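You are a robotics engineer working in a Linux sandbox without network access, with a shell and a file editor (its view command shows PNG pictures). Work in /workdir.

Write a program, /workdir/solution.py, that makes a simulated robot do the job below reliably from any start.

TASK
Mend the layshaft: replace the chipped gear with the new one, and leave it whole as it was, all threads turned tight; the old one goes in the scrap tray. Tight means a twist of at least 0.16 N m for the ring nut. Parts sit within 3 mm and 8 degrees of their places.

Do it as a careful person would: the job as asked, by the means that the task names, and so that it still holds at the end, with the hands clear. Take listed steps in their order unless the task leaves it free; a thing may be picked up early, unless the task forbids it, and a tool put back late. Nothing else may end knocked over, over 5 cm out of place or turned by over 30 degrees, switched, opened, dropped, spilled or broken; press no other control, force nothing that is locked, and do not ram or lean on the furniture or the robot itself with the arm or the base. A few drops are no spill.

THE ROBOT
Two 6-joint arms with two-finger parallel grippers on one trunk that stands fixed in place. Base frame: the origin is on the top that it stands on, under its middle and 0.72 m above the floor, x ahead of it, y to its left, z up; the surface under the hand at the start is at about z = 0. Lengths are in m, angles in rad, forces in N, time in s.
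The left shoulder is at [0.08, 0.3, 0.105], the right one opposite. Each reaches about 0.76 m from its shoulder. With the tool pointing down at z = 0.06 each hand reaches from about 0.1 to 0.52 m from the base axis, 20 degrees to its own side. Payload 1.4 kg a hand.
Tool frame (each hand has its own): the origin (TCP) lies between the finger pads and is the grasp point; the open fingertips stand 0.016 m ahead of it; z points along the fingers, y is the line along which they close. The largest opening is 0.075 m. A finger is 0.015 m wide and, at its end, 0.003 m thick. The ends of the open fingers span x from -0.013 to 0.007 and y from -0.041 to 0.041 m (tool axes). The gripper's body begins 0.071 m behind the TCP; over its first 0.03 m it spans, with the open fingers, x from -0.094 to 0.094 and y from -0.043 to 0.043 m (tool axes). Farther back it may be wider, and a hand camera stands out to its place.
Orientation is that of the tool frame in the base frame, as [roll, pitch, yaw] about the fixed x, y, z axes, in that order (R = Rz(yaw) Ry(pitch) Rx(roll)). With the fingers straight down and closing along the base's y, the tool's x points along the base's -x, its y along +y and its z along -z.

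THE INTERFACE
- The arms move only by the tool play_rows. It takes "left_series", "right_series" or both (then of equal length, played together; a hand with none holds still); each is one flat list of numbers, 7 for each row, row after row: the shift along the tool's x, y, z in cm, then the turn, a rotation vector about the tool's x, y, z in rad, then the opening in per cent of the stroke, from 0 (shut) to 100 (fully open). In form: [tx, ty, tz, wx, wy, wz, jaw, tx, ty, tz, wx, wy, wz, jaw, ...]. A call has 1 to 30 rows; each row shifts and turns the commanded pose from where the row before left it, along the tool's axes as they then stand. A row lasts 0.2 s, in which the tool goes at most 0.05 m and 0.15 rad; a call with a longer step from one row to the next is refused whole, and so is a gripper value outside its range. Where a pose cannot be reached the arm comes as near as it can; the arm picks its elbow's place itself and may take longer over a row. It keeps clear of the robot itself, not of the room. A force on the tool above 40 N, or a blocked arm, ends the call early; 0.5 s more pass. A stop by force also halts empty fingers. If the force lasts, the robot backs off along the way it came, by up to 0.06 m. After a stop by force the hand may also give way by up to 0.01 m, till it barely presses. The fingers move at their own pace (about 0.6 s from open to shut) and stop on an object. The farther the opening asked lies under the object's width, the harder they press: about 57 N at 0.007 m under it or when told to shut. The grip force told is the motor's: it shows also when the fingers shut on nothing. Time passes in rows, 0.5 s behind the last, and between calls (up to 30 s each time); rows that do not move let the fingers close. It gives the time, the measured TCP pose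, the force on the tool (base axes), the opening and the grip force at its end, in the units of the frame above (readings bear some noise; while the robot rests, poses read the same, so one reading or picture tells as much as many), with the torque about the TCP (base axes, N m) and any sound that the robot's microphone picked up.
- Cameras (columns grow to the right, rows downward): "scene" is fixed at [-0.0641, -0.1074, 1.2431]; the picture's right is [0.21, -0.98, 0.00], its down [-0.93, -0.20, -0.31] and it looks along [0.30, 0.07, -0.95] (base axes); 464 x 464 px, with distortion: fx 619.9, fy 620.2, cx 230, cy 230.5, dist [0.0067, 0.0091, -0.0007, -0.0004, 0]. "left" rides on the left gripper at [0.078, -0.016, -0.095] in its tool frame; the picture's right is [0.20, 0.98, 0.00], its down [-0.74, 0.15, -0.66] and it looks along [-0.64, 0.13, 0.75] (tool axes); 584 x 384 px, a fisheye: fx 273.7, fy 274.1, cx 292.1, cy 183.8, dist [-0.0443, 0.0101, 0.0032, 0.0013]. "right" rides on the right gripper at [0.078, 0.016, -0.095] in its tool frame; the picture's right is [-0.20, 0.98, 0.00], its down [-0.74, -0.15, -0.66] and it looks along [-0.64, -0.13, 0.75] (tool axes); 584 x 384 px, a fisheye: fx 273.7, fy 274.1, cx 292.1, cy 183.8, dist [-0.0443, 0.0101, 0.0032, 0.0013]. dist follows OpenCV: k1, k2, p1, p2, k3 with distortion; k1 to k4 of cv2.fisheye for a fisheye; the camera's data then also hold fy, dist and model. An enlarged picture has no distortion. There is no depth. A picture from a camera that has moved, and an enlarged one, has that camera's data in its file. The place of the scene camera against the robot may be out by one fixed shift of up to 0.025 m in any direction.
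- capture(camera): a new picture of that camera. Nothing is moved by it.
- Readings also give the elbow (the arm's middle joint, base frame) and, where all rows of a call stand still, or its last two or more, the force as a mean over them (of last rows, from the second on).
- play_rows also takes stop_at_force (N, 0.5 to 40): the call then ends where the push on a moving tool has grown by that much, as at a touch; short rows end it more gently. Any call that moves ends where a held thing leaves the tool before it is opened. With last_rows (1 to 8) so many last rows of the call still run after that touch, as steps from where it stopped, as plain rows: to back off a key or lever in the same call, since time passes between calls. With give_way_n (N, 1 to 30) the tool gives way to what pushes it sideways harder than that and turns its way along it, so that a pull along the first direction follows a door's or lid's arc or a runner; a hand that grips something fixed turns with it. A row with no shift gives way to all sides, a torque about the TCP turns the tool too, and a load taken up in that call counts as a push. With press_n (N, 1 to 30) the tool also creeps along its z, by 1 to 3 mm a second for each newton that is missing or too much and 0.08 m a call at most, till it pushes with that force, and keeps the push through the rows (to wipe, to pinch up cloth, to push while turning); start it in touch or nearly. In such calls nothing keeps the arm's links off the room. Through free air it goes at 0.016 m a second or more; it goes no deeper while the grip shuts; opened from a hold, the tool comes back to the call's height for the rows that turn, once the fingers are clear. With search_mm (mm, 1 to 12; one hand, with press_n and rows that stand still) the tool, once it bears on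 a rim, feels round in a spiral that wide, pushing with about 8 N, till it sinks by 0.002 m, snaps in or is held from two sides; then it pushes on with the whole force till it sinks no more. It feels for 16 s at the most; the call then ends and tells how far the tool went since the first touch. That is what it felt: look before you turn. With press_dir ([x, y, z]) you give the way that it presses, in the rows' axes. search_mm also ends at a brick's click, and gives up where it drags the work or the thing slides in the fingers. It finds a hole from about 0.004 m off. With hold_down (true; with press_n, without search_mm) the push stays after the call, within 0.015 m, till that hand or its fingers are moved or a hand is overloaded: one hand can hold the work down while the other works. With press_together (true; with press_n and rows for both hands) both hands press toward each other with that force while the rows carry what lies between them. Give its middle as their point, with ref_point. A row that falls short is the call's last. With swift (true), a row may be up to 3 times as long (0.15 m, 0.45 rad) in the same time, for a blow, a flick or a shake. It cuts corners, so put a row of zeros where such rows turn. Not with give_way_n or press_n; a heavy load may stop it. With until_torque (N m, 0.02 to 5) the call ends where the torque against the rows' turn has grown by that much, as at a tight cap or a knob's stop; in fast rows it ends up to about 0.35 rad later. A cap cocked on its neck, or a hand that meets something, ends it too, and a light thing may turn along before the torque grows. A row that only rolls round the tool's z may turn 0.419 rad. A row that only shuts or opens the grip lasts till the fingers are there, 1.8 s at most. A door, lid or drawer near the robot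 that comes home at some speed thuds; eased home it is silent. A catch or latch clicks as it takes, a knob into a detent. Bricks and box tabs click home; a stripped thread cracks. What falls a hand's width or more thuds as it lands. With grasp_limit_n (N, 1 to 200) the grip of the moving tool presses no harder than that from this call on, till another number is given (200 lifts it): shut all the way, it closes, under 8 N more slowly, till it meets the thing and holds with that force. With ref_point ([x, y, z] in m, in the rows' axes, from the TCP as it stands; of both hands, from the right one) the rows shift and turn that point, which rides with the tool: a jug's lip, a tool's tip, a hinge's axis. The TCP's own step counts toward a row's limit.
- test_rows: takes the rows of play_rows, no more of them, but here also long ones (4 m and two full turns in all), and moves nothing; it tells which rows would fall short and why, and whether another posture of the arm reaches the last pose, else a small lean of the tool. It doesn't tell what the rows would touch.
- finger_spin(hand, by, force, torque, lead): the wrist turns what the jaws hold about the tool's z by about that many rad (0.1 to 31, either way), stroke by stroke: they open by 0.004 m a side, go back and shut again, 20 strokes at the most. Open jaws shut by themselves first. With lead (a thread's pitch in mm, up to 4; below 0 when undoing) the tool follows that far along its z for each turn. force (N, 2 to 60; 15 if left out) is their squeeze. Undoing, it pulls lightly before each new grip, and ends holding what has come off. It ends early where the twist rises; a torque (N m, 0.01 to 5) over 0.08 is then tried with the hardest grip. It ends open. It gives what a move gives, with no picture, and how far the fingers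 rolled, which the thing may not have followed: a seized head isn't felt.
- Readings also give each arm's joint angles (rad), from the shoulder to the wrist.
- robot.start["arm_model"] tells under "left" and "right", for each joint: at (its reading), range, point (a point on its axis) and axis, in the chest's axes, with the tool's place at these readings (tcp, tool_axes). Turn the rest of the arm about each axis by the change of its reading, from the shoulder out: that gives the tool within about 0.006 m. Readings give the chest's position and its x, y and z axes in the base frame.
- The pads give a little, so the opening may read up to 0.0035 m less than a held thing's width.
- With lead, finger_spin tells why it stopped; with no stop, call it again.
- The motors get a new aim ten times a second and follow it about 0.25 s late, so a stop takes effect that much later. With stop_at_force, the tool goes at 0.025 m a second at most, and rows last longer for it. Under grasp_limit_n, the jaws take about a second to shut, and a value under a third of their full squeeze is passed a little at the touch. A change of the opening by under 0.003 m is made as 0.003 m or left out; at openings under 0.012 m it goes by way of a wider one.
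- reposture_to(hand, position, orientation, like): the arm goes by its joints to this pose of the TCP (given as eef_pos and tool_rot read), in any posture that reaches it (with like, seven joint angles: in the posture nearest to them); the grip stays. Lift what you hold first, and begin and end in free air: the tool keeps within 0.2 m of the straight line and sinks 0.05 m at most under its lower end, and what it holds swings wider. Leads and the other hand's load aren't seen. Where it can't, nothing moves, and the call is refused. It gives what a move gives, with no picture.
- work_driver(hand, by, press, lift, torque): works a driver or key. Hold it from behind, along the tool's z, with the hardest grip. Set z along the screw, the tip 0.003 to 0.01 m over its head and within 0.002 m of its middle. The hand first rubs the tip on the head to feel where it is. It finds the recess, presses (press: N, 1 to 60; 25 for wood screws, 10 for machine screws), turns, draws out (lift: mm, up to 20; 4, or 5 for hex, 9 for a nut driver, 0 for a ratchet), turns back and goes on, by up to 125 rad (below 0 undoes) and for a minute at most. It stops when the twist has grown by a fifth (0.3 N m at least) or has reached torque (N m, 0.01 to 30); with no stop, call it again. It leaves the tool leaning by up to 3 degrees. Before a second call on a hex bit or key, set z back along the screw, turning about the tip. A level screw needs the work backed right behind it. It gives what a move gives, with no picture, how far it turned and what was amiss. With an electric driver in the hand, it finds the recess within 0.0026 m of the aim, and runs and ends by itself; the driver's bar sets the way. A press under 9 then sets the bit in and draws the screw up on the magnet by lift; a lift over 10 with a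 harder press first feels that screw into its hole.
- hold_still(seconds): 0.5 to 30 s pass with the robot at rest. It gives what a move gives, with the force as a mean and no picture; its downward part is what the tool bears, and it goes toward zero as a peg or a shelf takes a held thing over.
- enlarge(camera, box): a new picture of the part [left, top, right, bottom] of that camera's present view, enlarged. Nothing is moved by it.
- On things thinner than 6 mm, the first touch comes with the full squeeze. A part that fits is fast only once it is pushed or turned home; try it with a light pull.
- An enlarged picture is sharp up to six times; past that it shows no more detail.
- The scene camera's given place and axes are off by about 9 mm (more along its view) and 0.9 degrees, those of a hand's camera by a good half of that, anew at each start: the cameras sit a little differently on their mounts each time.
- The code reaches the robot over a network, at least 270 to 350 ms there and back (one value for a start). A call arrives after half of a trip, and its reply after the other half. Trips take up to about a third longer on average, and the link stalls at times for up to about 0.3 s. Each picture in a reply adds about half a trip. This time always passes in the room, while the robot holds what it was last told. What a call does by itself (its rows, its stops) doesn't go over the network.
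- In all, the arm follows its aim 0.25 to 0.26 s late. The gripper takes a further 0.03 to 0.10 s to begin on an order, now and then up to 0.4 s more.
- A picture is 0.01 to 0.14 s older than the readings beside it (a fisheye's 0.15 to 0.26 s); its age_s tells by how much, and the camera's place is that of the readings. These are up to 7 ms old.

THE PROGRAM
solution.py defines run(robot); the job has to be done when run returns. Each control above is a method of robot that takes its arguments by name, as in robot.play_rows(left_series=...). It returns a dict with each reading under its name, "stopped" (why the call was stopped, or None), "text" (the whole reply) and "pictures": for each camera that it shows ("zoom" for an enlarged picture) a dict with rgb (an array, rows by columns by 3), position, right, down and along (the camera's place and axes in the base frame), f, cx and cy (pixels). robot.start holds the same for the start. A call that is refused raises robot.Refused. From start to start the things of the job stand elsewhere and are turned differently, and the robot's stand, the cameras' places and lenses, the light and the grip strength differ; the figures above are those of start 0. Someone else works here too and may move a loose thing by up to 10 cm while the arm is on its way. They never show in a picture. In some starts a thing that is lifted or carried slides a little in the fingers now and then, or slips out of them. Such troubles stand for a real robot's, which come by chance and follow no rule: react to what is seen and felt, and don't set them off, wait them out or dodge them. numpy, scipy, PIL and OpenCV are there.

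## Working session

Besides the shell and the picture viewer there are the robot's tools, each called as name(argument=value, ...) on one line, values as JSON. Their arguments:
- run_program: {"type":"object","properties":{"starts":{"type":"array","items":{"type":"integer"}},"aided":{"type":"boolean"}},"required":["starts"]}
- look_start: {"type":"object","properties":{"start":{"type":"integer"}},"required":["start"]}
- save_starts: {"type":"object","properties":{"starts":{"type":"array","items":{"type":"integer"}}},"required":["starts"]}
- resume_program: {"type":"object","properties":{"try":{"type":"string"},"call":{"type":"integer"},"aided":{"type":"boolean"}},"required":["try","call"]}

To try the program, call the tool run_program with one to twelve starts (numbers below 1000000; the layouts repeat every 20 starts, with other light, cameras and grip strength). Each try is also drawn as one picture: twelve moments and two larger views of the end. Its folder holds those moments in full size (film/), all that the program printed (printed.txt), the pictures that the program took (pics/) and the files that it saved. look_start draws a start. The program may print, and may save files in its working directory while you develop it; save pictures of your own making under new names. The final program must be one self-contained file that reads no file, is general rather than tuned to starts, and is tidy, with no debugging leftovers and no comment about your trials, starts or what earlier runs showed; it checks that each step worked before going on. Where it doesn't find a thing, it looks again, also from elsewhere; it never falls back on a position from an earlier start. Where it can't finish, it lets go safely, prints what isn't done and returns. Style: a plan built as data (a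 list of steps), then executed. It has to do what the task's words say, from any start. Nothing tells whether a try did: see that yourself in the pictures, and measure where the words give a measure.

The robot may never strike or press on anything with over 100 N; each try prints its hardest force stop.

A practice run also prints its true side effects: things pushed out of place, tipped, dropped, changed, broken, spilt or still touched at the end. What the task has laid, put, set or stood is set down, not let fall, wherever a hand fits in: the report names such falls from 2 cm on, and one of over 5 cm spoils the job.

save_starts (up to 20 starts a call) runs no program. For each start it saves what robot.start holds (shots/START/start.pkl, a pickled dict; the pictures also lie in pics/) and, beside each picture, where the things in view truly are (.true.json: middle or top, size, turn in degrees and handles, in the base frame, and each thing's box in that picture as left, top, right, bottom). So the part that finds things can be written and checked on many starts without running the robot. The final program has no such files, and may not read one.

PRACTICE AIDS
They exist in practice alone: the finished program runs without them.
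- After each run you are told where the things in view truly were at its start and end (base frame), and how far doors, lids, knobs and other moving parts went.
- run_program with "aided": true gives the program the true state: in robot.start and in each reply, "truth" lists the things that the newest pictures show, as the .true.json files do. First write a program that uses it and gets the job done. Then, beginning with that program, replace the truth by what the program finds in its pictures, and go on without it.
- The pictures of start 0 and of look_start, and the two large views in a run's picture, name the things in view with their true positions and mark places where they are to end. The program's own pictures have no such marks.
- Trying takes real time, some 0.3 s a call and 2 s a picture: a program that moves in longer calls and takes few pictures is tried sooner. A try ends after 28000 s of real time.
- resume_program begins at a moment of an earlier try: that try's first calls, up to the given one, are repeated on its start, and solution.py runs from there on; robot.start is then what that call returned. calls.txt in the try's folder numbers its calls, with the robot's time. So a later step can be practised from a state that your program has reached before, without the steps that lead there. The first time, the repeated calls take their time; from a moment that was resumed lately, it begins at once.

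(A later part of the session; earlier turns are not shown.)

```bash
cd /workdir; cat dev/p4_job.py
```

```text
# ---------------------------------------------------------------- gripping

ALIKE = 0.3
GRIP_FORCE = 40
HARDEST_GRIP = 200
PAD = 13 * MM
MAT_TOP = 14 * MM
BOARD_BACK = 150 * MM
MAT_SPOTS = np.array([[-60, 170], [10, 170], [-60, 240], [10, 240], [75, 205], [-25, 305],
                      [45, 305]]) * MM
LOOKOUTS = np.array(list(product((60, -70), range(-340, 341, 136)))) * MM
LEANS = np.arange(0, 33, 2) * DEG
THREAD_START = 121.5 * MM
THREAD_PITCH = 1.25 * MM
SWING = np.linspace(-60, 60, 19) * DEG
TIGHT = 0.22


def gripping(frame, yaw, lean):
    """The tool's pose for holding a level part by its rim, the fingertips just over its foot."""
    rotation = pointing(yaw, lean)
    height = 2 * MM + (TIP_AHEAD - PAD) * np.cos(lean) + 6 * MM * np.sin(lean)
    return pose(frame[:3, 3] + UP * height - rotation @ (UP * PAD), rotation)


def gripper_hull(opening):
    """Points on the outside of the fingers and the gripper's body."""
    finger = np.array([[-5, 3, 16], [6, 3, 16], [-15, 7, 3], [7, 7, 3], [-30, 14, -24], [7, 14, -24]])
    finger = finger * MM + [0, opening / 2, 0]
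    body = np.array(list(product(np.linspace(-94, 94, 9), (-50, -25, 0, 25, 50), (-71, -101))))
    return np.vstack([finger, finger * [1, -1, 1], body * MM])


def distance_to_block(points, frame, half_sides, rounding, top):
    beyond = np.abs(apply(inverse(frame), points)[:, :2]) - half_sides
    aside = np.linalg.norm(np.maximum(beyond, 0), axis=1) - rounding
    return np.hypot(np.maximum(aside, 0), np.maximum(points[:, 2] - top, 0))


def tilt(frame):
    return np.arccos(np.clip(frame[2, 2], -1, 1))


def on_shaft(frame):
    return np.linalg.norm(frame[:2, 3]) < 6 * MM


def seated(part):
    return np.linalg.norm(part.frame[:3, 3] - UP * part.seat) < 2.2 * MM and tilt(part.frame) < 4 * DEG


def resting(hand, part, held, position):
    """The pose of a held part at a position that turns the wrist least; on the shaft, in mesh."""
    yaw = hand.bearing(position) - heading(inverse(held))
    if part.teeth and on_shaft(pose(position)):
        yaw -= wrap(yaw - SPLINE_YAW, SPLINE_PITCH)
    return upright(position, yaw)


def at_height(frame, z):
    return shifted(frame, UP * (z - frame[2, 3]))


def leeway(hand, grip):
    """Poses round a grip that the hand has to reach as well."""
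    if on_shaft(grip @ pose(UP * PAD)):
        return [at_height(grip, CLEAR_HEIGHT + TIP_AHEAD + 2 * MM)]
    outward = unit((grip[:3, 3] - hand.foot) * [1, 1, 0]) * 15 * MM
    return [shifted(grip, outward + UP * z * MM) for z in (-12, 35)]


# ---------------------------------------------------------------- the job

class Job:
    """What is known of the bench, and the steps that work on it."""

    def __init__(self, robot):
        link = Link(robot)
        self.hands = {side: Hand(link, side) for side in ("left", "right")}
        self.parts = layshaft_parts()
        self.parts["new gear"].lose(pose([0, -PLATE_HALF[1] - 50 * MM, 0]))
        self.tray = None
        self.blocked = []
        self.busy = None

    def use(self, hand):
        """Sends the other hand home before this one works."""
        if self.busy is not hand:
            self.park()
        self.busy = hand
        return hand

    def park(self):
        if self.busy is not None:
            self.busy.jaw = STROKE
            self.busy.travel(self.busy.tool_at(self.busy.home))
            self.busy = None

    def nearest_hand(self, position):
        return min(self.hands.values(), key=lambda hand: np.linalg.norm(hand.foot[:2] - position[:2]))

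    # Looking

    def examine(self, hand, part, guess, reach=8 * MM, depth=3 * MM, tilts=(0,)):
        """The part's pose from a close look at where it is thought to be, or None."""
        view = hand.look_at(apply(guess, UP * part.height / 2), part.diameter / 2 + reach + 4 * MM)
        camera = hand.camera
        ray = unit(guess[:3, 3] - camera[:3, 3])
        guesses = [inverse(camera) @ displaced(guess, np.r_[ray * step, hand.tool[:3, 1] * angle])
                   for step in np.arange(-depth, depth + MM, 3 * MM) for angle in tilts]
        score, frame = find_part(view, part, guesses, reach)
        return camera @ frame if score > ALIKE else None

    def lookouts(self, near, hand=None):
        """Pictures of the bench: first of the place near, then of all others."""
        for spot in sorted([near[:2], *LOOKOUTS], key=lambda spot: np.linalg.norm(spot - near[:2])):
            looker = hand or self.nearest_hand(spot)
            away = np.r_[spot, 0] - looker.foot
            distance = np.linalg.norm(away)
            if distance < 0.55:
                tips = looker.foot + unit(away) * np.clip(distance, 0.16, 0.4) + UP * 0.15
                view_pose = pose(tips, pointing(looker.bearing(tips), 8 * DEG))
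                self.use(looker).travel(looker.aloft(view_pose @ pose(-UP * TIP_AHEAD)))
                yield looker, looker.look(), np.r_[spot, 0]

    def search_shaft(self, part):
        """The part's pose on the shaft, looked for from its seat upward, or None."""
        hand = self.use(self.nearest_hand(np.zeros(3)))
        hand.travel(hand.aloft(gripping(pose(UP * SHAFT_TOP), hand.bearing(np.zeros(3)), 0)))
        hand.sight()
        for z in np.arange(part.seat, SHAFT_TOP + 5 * MM, 8 * MM):
            frame = self.examine(hand, part, upright(UP * z, SPLINE_YAW))
            if frame is not None and on_shaft(frame):
                return frame
        return None

    def search_bench(self, part):
        """The pose of a part that lies loose, or None."""
        others = [other.frame[:3, 3] for other in self.parts.values()
                  if other.frame is not None and not on_shaft(other.frame)]
        for hand, view, spot in self.lookouts(part.last_seen[:3, 3]):
            camera = hand.camera
            found = [(score, camera @ frame) for z in (0, MAT_TOP, PLATE_TOP) for score, frame in
                     search_plane(view, inverse(camera) @ pose(spot + UP * z), part, 0.16, MM)]
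            tried = list(others)
            for score, guess in sorted(found, key=lambda candidate: -candidate[0])[:6]:
                if score < 0.15 or any(np.linalg.norm(guess[:3, 3] - t) < 20 * MM for t in tried):
                    continue
                tried.append(guess[:3, 3])
                frame = self.examine(hand, part, guess, depth=9 * MM)
                if frame is not None:
                    return frame
        return None

    def locate(self, name):
        """The part of that name, searched for if its place is not known."""
        part = self.parts[name]
        if part.frame is None and np.linalg.norm(part.last_seen[:2, 3]) < part.diameter:
            part.frame = self.search_shaft(part)
        if part.frame is None:
            part.frame = self.search_bench(part)
        if part.frame is None:
            raise Trouble(f"the {name} is nowhere to be seen")
        return part

    def search_tray(self, hand=None):
        """The middle of the tray's floor, from a new look."""
        near = self.tray[:3, 3] if self.tray is not None else self.hands["right"].foot * [-0.1, 0.7, 0]
        for looker, view, spot in self.lookouts(near, hand):
            tray = find_tray(view, looker.camera, spot)
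            if tray is not None:
                self.tray = tray
                return tray[:3, 3] + UP * TRAY_FLOOR
        raise Trouble("the scrap tray is nowhere to be seen")

    def in_tray(self, part):
        place = apply(inverse(self.tray), part.frame[:3, 3])
        return (np.abs(place[:2]) < TRAY_HALF - 20 * MM).all() and place[2] < TRAY_FLOOR + 14 * MM

    def confirm(self, hand, part, guess):
        """Takes a close look at a part that is not held, and notes where it is."""
        if on_shaft(guess):
            hand.sight()
        part.frame = self.examine(hand, part, guess, 12 * MM, 6 * MM)
        if part.frame is None:
            part.lose(guess)
            raise Trouble(f"the {part.name} is not where it should be")

    def regard(self, hand):
        """Measures how the part sits in the fingers; tells whether it was seen."""
        part, guess = hand.load, hand.tool @ hand.held
        frame = self.examine(hand, part, guess, 5 * MM)
        if frame is None:
            frame = self.examine(hand, part, guess, 12 * MM, 6 * MM, np.arange(-24, 25, 8) * DEG)
        if frame is not None:
            part.frame, hand.held = frame, inverse(hand.tool) @ frame
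        return frame is not None

    # Handling

    def clearance(self, tool, part):
        """How far the gripper, open for this part, stays from everything else."""
        points = apply(tool, gripper_hull(part.diameter + 14 * MM))
        blocks = [(np.eye(4), PLATE_HALF + 8 * MM, 0, PLATE_TOP), (np.eye(4), 0, 29 * MM, SHAFT_TOP)]
        if self.tray is not None:
            blocks.append((self.tray, TRAY_HALF, 0, TRAY_RIM))
        blocks += [(other.frame, 0, other.diameter / 2, other.frame[2, 3] + other.height)
                   for other in self.parts.values() if other is not part and other.frame is not None]
        under = tool[None, :3, 3] * [1, 1, 0]
        to_leaflet = (BOARD_BACK + points[:, 2] / 2 - points[:, 0]).min()
        return min([to_leaflet] + [distance_to_block(points, *block).min() for block in blocks
                                   if distance_to_block(under, *block)[0] > 0])

    def choose_grip(self, part, position):
        """The hand, yaw and lean that best take the part from its place to the position."""
        options = []
        for hand, lean, roll in product(self.hands.values(), LEANS, np.arange(-90, 91, 10) * DEG):
            yaw = hand.bearing(part.frame[:3, 3]) + roll
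            start = gripping(part.frame, yaw, lean)
            held = inverse(start) @ upright(part.frame[:3, 3], heading(part.frame))
            end = resting(hand, part, held, position) @ inverse(held)
            stretch = max(np.linalg.norm((tool[:3, 3] - hand.foot)[:2]) for tool in (start, end))
            cost = (lean + 0.1 * abs(roll) + 0.4 * abs(wrap(heading(end) - hand.bearing(position)))
                    + 40 * max(0, 15 * MM - self.clearance(start, part))
                    + 10 * max(0, stretch - 0.43) + 2 * DEG * (hand is not self.busy))
            options.append((cost, hand, yaw, lean, start, end))
        for _, hand, yaw, lean, *ends in sorted(options, key=lambda option: option[0]):
            if all(hand.reaches(end, *leeway(hand, end)) for end in ends):
                return hand, yaw, lean
        raise Trouble(f"no hand reaches both the {part.name} and its place")

    def fetch(self, part, position):
        """Takes a part from wherever it is, in a grip fit for the position; gives the hand."""
        hand, yaw, lean = self.choose_grip(part, position)
        self.use(hand).jaw = STROKE
        grip = gripping(part.frame, yaw, lean)
        mounted = on_shaft(part.frame)
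        hand.travel(hand.aloft(grip) if mounted else shifted(grip, UP * 30 * MM))
        self.confirm(hand, part, part.frame)
        grip = gripping(pose(UP * part.frame[2, 3]) if mounted else part.frame, yaw, lean)
        hand.jaw = min(part.diameter + 14 * MM, STROKE)
        hand.settle(at_height(grip, hand.tool[2, 3]))
        hand.move(shifted(grip, UP * 16 * MM), pace=10 * MM)
        hand.feel(grip)
        hand.settle(grip)
        hand.set_jaw(0, grasp_limit_n=GRIP_FORCE)
        if not hand.grips(part):
            raise Trouble(f"the fingers missed the {part.name}")
        hand.load, hand.held = part, inverse(hand.tool) @ part.frame
        if mounted:
            self.slide(hand, at_height(grip @ hand.held, CLEAR_HEIGHT - 2 * MM))
        else:
            hand.move(shifted(grip, UP * 25 * MM), pace=8 * MM, bound=True)
        if not self.regard(hand):
            raise Trouble(f"the {part.name} is not seen in the fingers")
        return hand

    def slide(self, hand, goal):
        """Takes the held part along the shaft to the goal, rocking it where it catches."""
        part, grip = hand.load, inverse(hand.held)
        way = np.sign(goal[2, 3] - (hand.tool @ hand.held)[2, 3])
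        for rocking in (1.0, 1.5, 2.0, 2.5, 3.0, 0):
            hand.feel(shifted(goal, UP * way * 2 * MM) @ grip)
            z = (hand.tool @ hand.held)[2, 3]
            if way * (goal[2, 3] - z) < 1.8 * MM:
                return
            phases = np.linspace(0, 4 * np.pi, 25)
            sizes = rocking * np.sin(phases / 4)
            hand.move(*(displaced(at_height(goal, z + way * 2.5 * MM), np.r_[
                size * MM * np.cos(phase), size * MM * np.sin(phase), 0, 0, 0,
                size * 4 * DEG * np.sin(phase / 2) * bool(part.teeth)]) @ grip
                for size, phase in zip(sizes, phases)), bound=True)
        raise Trouble(f"the {part.name} catches on the shaft")

    def release(self, hand):
        """Opens the fingers, draws them up and looks how the part was left."""
        part, hand.load = hand.load, None
        guess = hand.tool @ hand.held
        part.lose(guess)
        hand.set_jaw(part.diameter + 10 * MM)
        tool = hand.tool_at(hand.aim)
        hand.move(hand.aloft(tool) if on_shaft(guess) else shifted(tool, UP * 30 * MM),
                  pace=10 * MM, bound=True)
        hand.set_jaw(STROKE)
        self.confirm(hand, part, guess)

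    def set_down(self, hand, position):
        """Lowers the held part, level, till it touches, and lets go."""
        part = hand.load
        hand.travel(resting(hand, part, hand.held, position + UP * 32 * MM) @ inverse(hand.held))
        self.regard(hand)
        goal = resting(hand, part, hand.held, position) @ inverse(hand.held)
        hand.settle(at_height(goal, hand.tool[2, 3]))
        hand.feel(shifted(goal, -UP * 12 * MM))
        if hand.tool[2, 3] > goal[2, 3] + 9 * MM:
            self.blocked.append(position)
            raise Trouble(f"something lies where the {part.name} was to go")
        self.release(hand)

    def free_spot(self, hand=None):
        """A free place on the mat, in reach of the hand if one is given."""
        taken = self.blocked + [part.frame[:3, 3] for part in self.parts.values()
                                if part.frame is not None and (not hand or part is not hand.load)]
        for spot in np.c_[MAT_SPOTS, np.full(len(MAT_SPOTS), MAT_TOP)]:
            if all(np.linalg.norm(spot - other) > 60 * MM for other in taken) and (
                    not hand or hand.reaches(resting(hand, hand.load, hand.held, spot + UP * 32 * MM)
                                             @ inverse(hand.held))):
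                return spot
        raise Trouble("there is no free place on the mat")

    def put_on(self, part, z):
        """Fetches a part, lines it up over the shaft and lets it down to the height z."""
        hand = self.fetch(part, UP * part.seat)
        hover = SHAFT_TOP + 6 * MM
        goal = resting(hand, part, hand.held, UP * hover)
        hand.travel(hand.aloft(goal @ inverse(hand.held)))
        for _ in range(4):
            hand.sight()
            if not self.regard(hand):
                raise Trouble(f"the {part.name} is not seen in the fingers")
            goal = resting(hand, part, hand.held, UP * hover)
            if (np.abs(difference(goal, part.frame)) < [MM, MM, 2.5 * MM, DEG, DEG, 2 * DEG]).all():
                break
            hand.move(goal @ inverse(hand.held), pace=3 * MM)
        self.slide(hand, at_height(goal, z))
        self.release(hand)

    def stance(self, nut):
        """Brings a hand over the nut; gives it and its pose for any height and roll."""
        for lean, hand in product(LEANS, self.hands.values()):
            def grip(z, roll):
                return gripping(pose(UP * z), hand.bearing(np.zeros(3)) + roll, lean)
            if hand.reaches(*(grip(SHAFT_TOP + 2 * MM, roll) for roll in SWING[::9])):
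                self.use(hand).jaw = nut.diameter + 10 * MM
                hand.travel(hand.aloft(grip(nut.seat, 0)))
                return hand, grip
        raise Trouble(f"no hand can turn the {nut.name}")

    def stroke(self, hand, grip, nut, rolls, look, press=0.0, **options):
        """Takes the nut anew and turns it through these rolls; gives the reason of a stop."""
        if hand.jaw == 0:
            hand.set_jaw(nut.diameter + 10 * MM)
        z, roll = nut.frame[2, 3], wrap(heading(hand.tool) - hand.bearing(np.zeros(3)))
        hand.move(*(grip(z, back) for back in np.linspace(roll, rolls[0], len(SWING))), pace=5 * MM)
        if look:
            self.confirm(hand, nut, nut.frame)
            z = max(nut.frame[2, 3], nut.seat)
        hand.settle(grip(z, rolls[0]))
        hand.set_jaw(0, grasp_limit_n=HARDEST_GRIP)
        if not hand.grips(nut):
            raise Trouble(f"the fingers missed the {nut.name}")
        hand.held = inverse(hand.tool) @ pose(UP * z)
        heights = np.maximum(z + THREAD_PITCH * (rolls - rolls[0]) / (2 * np.pi), nut.seat)
        nut.frame = pose(UP * heights[-1])
        return hand.move(*map(grip, heights - press, rolls), bound=True, **options)

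    def let_go(self):
        """Lays down what the working hand holds and draws the hand up, open."""
        hand = self.busy
        if hand is None:
            return
        if hand.load:
            try:
                frame = hand.tool @ hand.held
                if on_shaft(frame) and frame[2, 3] < SHAFT_TOP + 3 * MM:
                    self.slide(hand, at_height(frame, CLEAR_HEIGHT - 2 * MM))
                self.set_down(hand, self.free_spot(hand))
            except Trouble:
                if hand.load:
                    hand.feel(at_height(hand.tool, TIP_AHEAD))
                    self.release(hand)
        hand.set_jaw(max(hand.jaw, hand.width + 12 * MM))
        hand.move(hand.aloft(hand.tool), pace=10 * MM)
        hand.set_jaw(STROKE)

    # The steps; each goes on from whatever state it meets

    def survey(self, side):
        """Finds the plate with one hand and calibrates that arm and its camera on it."""
        hand = self.use(self.hands[side])
        hand.uncalibrate()
        hand.set_jaw(STROKE)

        def hover(roll, height):
            yaw = hand.bearing(np.zeros(3)) + roll * DEG * hand.sign
            hand.move(hand.aloft(pose(UP * height * MM, pointing(yaw)) @ pose(-UP * TIP_AHEAD)))

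        for x, y, yaw in ((0.25, 0.16, -55), (0.2, 0.1, -25), (0.3, 0.18, -80)):
            hand.base = np.eye(4)
            hand.travel(pose([x, y * hand.sign, 0.2], pointing(yaw * DEG * hand.sign, 18 * DEG)))
            plate = find_plate(hand.look(), hand.camera, (0.25, 0))
            if plate is not None:
                hand.base = inverse(plate)
                hover(0, 170)
                if hand.sight([None]):
                    break
        else:
            raise Trouble("the shaft's plate is not in sight")
        views, sightings = [], []
        for roll, height in ((0, 160), (50, 155), (25, 144), (-25, 144), (-50, 155), (0, 140)):
            hover(roll, height)
            view = hand.sight([WORK_BOX])
            if view:
                views.append(view)
                sightings.append((hand.joints, hand.camera))
        if len(sightings) < 4:
            raise Trouble("the shaft's plate is seen too poorly")
        hand.mount, agreeing = fit_mount(views, hand.mount, hand.width)
        if agreeing < 0.3 or hand.calibrate(sightings) > 2.5:
            raise Trouble(f"the {side} arm's pictures and readings do not agree")
        hand.sight()

    def unscrew(self, name):
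        """Turns the nut till a light pull lifts it, and lays it on the mat."""
        nut = self.locate(name)
        if not on_shaft(nut.frame):
            return
        hand, grip = self.stance(nut)
        for count in range(36):
            self.stroke(hand, grip, nut, SWING, look=count % 3 == 0)
            z, before = nut.frame[2, 3], hand.tool[2, 3]
            if z > THREAD_START - 1.5 * MM:
                hand.move(grip(z + 4.5 * MM, SWING[-1]), pace=2 * MM, bound=True)
                if hand.tool[2, 3] - before > 2.8 * MM:
                    break
                hand.move(grip(z, SWING[-1]), bound=True)
        else:
            raise Trouble(f"the {name} does not come off")
        hand.load = nut
        hand.feel(hand.aloft(grip(z, SWING[-1])))
        self.regard(hand)
        self.set_down(hand, self.free_spot(hand))

    def set_aside(self, name):
        part = self.locate(name)
        if on_shaft(part.frame):
            hand = self.fetch(part, self.free_spot())
            self.set_down(hand, self.free_spot(hand))

    def scrap(self, name):
        part, floor = self.locate(name), self.search_tray()
        if not self.in_tray(part):
            hand = self.fetch(part, floor)
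            self.set_down(hand, self.search_tray(hand))
            self.search_tray(hand)
            if not self.in_tray(part):
                raise Trouble(f"the {name} does not lie in the tray")

    def mount(self, name):
        part = self.locate(name)
        if not seated(part):
            self.put_on(part, part.seat)
        if not seated(part):
            raise Trouble(f"the {name} does not sit in its place")

    def screw_on(self, name):
        """Runs the nut down its thread till it resists a new grip with more than the twist asked."""
        nut = self.locate(name)
        if not on_shaft(nut.frame):
            self.put_on(nut, THREAD_START + 0.5 * MM)
        hand, grip = self.stance(nut)
        running = [0.0]
        for count in range(40):
            press = 2 * MM * (nut.frame[2, 3] > THREAD_START - 1.5 * MM)
            if not self.stroke(hand, grip, nut, -SWING, count % 3 == 0, press, until_torque=TIGHT):
                running.append(hand.read("wrist_torque")[2])
                continue
            self.stroke(hand, grip, nut, -SWING[:3], look=True)
            if hand.read("wrist_torque")[2] - np.median(running) > TIGHT:
                break
        else:
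            raise Trouble(f"the {name} does not get tight")
        hand.load = nut
        self.release(hand)
        if not seated(nut):
            self.unscrew(name)
            raise Trouble(f"the {name} jammed short of its seat")


PLAN = [
    (Job.survey, "right"),
    (Job.survey, "left"),
    (Job.unscrew, "ring nut"),
    (Job.set_aside, "bearing"),
    (Job.set_aside, "small gear"),
    (Job.set_aside, "spacer"),
    (Job.scrap, "chipped gear"),
    (Job.mount, "new gear"),
    (Job.mount, "spacer"),
    (Job.mount, "small gear"),
    (Job.mount, "bearing"),
    (Job.screw_on, "ring nut"),
]
ATTEMPTS = 6


def attempt(action, *arguments):
    """Tells whether the action worked, and prints why if it did not."""
    try:
        action(*arguments)
    except Trouble as trouble:
        print(f"{action.__name__}: {trouble}")
        return False
    return True


def run(robot):
    job = Job(robot)
    for number, (step, subject) in enumerate(PLAN):
        for _ in range(ATTEMPTS):
            if attempt(step, job, subject):
                break
            attempt(job.let_go)
        else:
            print("Not done:", "; ".join(f"{step.__name__} {subject}" for step, subject in PLAN[number:]))
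            break
    attempt(job.park)
```

```bash
cd /workdir; cat dev/x_common.py dev/x7.py dev/build.sh dev/lg.py dev/mont.py
```

```text
import pickle, os, sys, traceback, builtins, time
DBG=[]
def dprint(*a): DBG.append(' '.join(str(x) for x in a))
np.set_printoptions(precision=2,suppress=True,linewidth=200)
K=np.array([1e3,1e3,1e3,1/DEG,1/DEG,1/DEG])
LOG=[];NCALL=[0]
def rec(tag,hand,view,**kw):
    LOG.append(dict(tag=tag,call=NCALL[0],side=hand.side,q=hand.joints,width=hand.width,cam=hand.camera,mount=hand.mount,rgb=view.image.astype(np.uint8),focal=view.focal,centre=view.centre,fisheye=view.fisheye,truth=hand.link.readings.get('truth'),**kw))
def say(tag,hand,st=None):
    T=hand.tool
    dprint('  ',NCALL[0],tag,hand.side[0],'p',(T@pose(UP*TIP_AHEAD))[:3,3]*1e3,'yaw %.0f ln %.0f'%(heading(T)/DEG,180-tilt(T)/DEG),'lag',difference(hand.tool_at(hand.aim),T)*K,'F',hand.read('force'),'Mz',hand.read('wrist_torque')[2],'w %.1f'%(hand.width*1e3),hand.read('grasp_force'),(st or '')[:110],hand.link.readings.get('sound') or '')
_call=Link.call
def call(self,control,**a):
    NCALL[0]+=1;return _call(self,control,**a)
Link.call=call
_play=Hand.play
def play(self,path,**o):
    st='EXC'
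    try:
        st=_play(self,path,**o);return st
    finally:
        f=sys._getframe(1);names=[]
        while f and len(names)<3: names.append(f.f_code.co_name);f=f.f_back
        say('/'.join(n for n in names[::-1] if n!='move'),self,st or (self.link.readings.get('stopped') if st=='EXC' else None))
Hand.play=play
_look=Hand.look
def look(self,box=None):
    v=_look(self,box);f=sys._getframe(1)
    if f.f_code.co_name=='look_at': f=f.f_back
    rec(f.f_code.co_name,self,v,part=getattr(f.f_locals.get('part'),'name',None),guess=f.f_locals.get('guess'));return v
Hand.look=look
_ps=per_side;SIDES=[None]
def per_side(p,h):
    SIDES[0]=_ps(p,h);return SIDES[0]
_lc=locate_camera
def locate_camera(view,camera):
    c=_lc(view,camera);dprint('    #%d plate'%(len(LOG)-1),SIDES[0],'FAILED' if c is None else difference(c,camera)*K);LOG[-1]['fit']=c;return c
_fm=fit_mount
def fit_mount(v,m,w):
    m2,ok=_fm(v,m,w);dprint('    mount',difference(m2,m)*K,'%.2f'%ok);return m2,ok
_cal=Hand.calibrate
def calibrate(self,s):
    r=_cal(self,s);dprint('    calib %.2f'%r,self.offsets/DEG,self.tip*1e3,self.base[:3,3]*1e3);return r
Hand.calibrate=calibrate
_find=find_part
def find_part(view,part,guesses,reach):
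    s,f=_find(view,part,guesses,reach);d=LOG[-1];W=d['cam']@f;d['found']=(s,f)
    T=d['truth'] or [];sh=[t for t in T if t['name']=='splined shaft'];nm={'bearing':'shaft bearing','spacer':'bronze spacer'}.get(part.name,part.name)
    if sh: ORIGIN[:]=sh[0]['centre'][:2]
    tr=[(np.r_[np.array(t['centre'][:2])-ORIGIN,t['centre'][2]-part.height/2]*1e3,t['yaw'],t['tilt']) for t in T if t['name']==nm and t['centre'][2]!=.063]
    dprint('    #%d %s %.2f'%(len(LOG)-1,part.name,s),W[:3,3]*1e3,'tilt',W[:2,2]/DEG,'yaw %.1f'%(heading(W)/DEG),'in tool',(d['mount']@f)[:3,3]*1e3,'true',*(tr[0] if tr else ()));return s,f
ORIGIN=np.zeros(2)
_ft=find_tray
def find_tray(v,c,n):
    t=_ft(v,c,n);dprint('    #%d tray'%(len(LOG)-1),None if t is None else (t[:2,3]*1e3,round(heading(t)/DEG)),'true',[((np.array(q['centre'][:2])-ORIGIN)*1e3,q['yaw']) for q in LOG[-1]['truth'] or [] if q['name']=='scrap tray' and 'centre' in q]);return t
STATES={}
def snapshot(job):
    links=[h.link for h in job.hands.values()]
    for h in job.hands.values(): h.link=None
    def plain(o): return o
    d=dict(last={n:p.last_seen for n,p in job.parts.items()},hands={s:{**{k:v for k,v in h.__dict__.items() if k not in('chain','lens','load')},'chain':h.chain.__dict__,'lens':h.lens.__dict__,'load':h.load and h.load.name} for s,h in job.hands.items()},parts={n:p.frame for n,p in job.parts.items()},rest={k:v for k,v in job.__dict__.items() if k not in('hands','parts','busy')},busy=job.busy and job.busy.side)
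    STATES[NCALL[0]]=pickle.dumps(d)
    for h,l in zip(job.hands.values(),links): h.link=l
def dump():
    open('debug.txt','w').write('\n'.join(DBG)+'\n')
    pickle.dump(LOG,open('log.pkl','wb'));pickle.dump(STATES,open('state.pkl','wb'))
def restore(robot,run,call):
    d=pickle.loads(pickle.load(open(f'/workdir/runs/{run}/state.pkl','rb'))[call]);NCALL[0]=call
    job=Job.__new__(Job);link=Link(robot);job.parts=layshaft_parts();job.hands={}
    for n,f in d['parts'].items(): job.parts[n].frame=f;job.parts[n].last_seen=d['last'][n]
    for s,v in d['hands'].items():
        h=Hand.__new__(Hand);h.__dict__.update(v);h.link=link;h.load=job.parts.get(v['load'])
        h.chain=Chain.__new__(Chain);h.chain.__dict__.update(v['chain']);h.lens=View.__new__(View);h.lens.__dict__.update(v['lens']);job.hands[s]=h
    job.__dict__.update(d['rest']);job.busy=job.hands.get(d['busy']);return job
JOB=[None]
def attempt(action,*arguments):
    job=arguments[0] if arguments else action.__self__
    snapshot(job);dprint('STEP',NCALL[0],action.__name__,*arguments[1:],'cpu %.0f'%time.process_time(),'t',job.hands['left'].link.readings['time'])
    try:
        action(*arguments)
    except Trouble as trouble:
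        dprint('TROUBLE',NCALL[0],trouble);print(NCALL[0],action.__name__,*arguments[1:],':',trouble);return False
    return True
_run=run
def run(robot):
    try: _run(robot)
    finally: dprint('END',NCALL[0]);print('calls',NCALL[0],'pics',len(LOG),'cpu %.0f'%time.process_time());dump()
def resume(robot,name,call,first):
    job=restore(robot,name,call)
    global Job,PLAN
    PLAN=PLAN[first:];real=Job;Job=lambda r:job
    try: _run(robot)
    finally: Job=real;dprint('END',NCALL[0]);dump()
PLAN=PLAN[:2]
cd /workdir; cat dev/p1_geo.py dev/p2_vis.py dev/p2b_parts.py dev/p3_hand.py dev/p4_job.py dev/x_common.py "$@" > solution.py
import pickle,sys,glob,json,time
exec(open('/workdir/dev/p1_geo.py').read()+open('/workdir/dev/p2_vis.py').read()+open('/workdir/dev/p2b_parts.py').read())
np.set_printoptions(precision=2,suppress=True,linewidth=200)
K=np.array([1e3,1e3,1e3,1/DEG,1/DEG,1/DEG])
def getlog(run):
    L=pickle.load(open(f'/workdir/runs/{run}/log.pkl','rb'))
    for d in L:
        v=View.__new__(View);v.image=d['rgb'].astype(np.float32);v.focal=d['focal'];v.centre=d['centre'];v.fisheye=d['fisheye'];d['v']=v
    return L
def draw(v,uv,col=(255,0,255),s=1,im=None):
    if im is None: im=cv2.resize(v.image.astype(np.uint8),None,fx=s,fy=s,interpolation=cv2.INTER_CUBIC)
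    for u in uv:
        if np.isfinite(u).all():
            x,y=np.round((u+.5)*s-.5).astype(int)
            if 0<=x<im.shape[1] and 0<=y<im.shape[0]: im[y:y+(s>1)+1,x:x+(s>1)+1]=col
    return im
def show(ims,cols=3,name='/workdir/m0.png'):
    ims=[np.nan_to_num(i).astype(np.uint8) for i in ims]
    h=max(i.shape[0] for i in ims);w=max(i.shape[1] for i in ims)
    ims=[np.pad(i if i.ndim==3 else i[...,None].repeat(3,2),((0,h-i.shape[0]),(0,w-i.shape[1]),(0,0))) for i in ims]
    cols=min(cols,len(ims))
    while len(ims)%cols: ims.append(ims[0]*0)
    cv2.imwrite(name,np.vstack([np.hstack(ims[i:i+cols]) for i in range(0,len(ims),cols)])[...,::-1])
import sys,glob
from PIL import Image, ImageDraw
def mont(files,out,cols=3,size=None):
    ims=[Image.open(f).convert('RGB') for f in files]
    if size: ims=[i.resize((size,int(i.height*size/i.width)),Image.LANCZOS) for i in ims]
    w=max(i.width for i in ims);h=max(i.height for i in ims)
    W=Image.new('RGB',(w*min(cols,len(ims)),h*((len(ims)+cols-1)//cols)))
    d=ImageDraw.Draw(W)
    for k,i in enumerate(ims):
        W.paste(i,((k%cols)*w,(k//cols)*h)); d.text(((k%cols)*w+3,(k//cols)*h+3),files[k].split('/')[-1],fill=(255,255,0))
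    W.save(out)
if __name__=='__main__':
    mont(sys.argv[3:],'/workdir/m0.png',int(sys.argv[1]),int(sys.argv[2]) or None)
```

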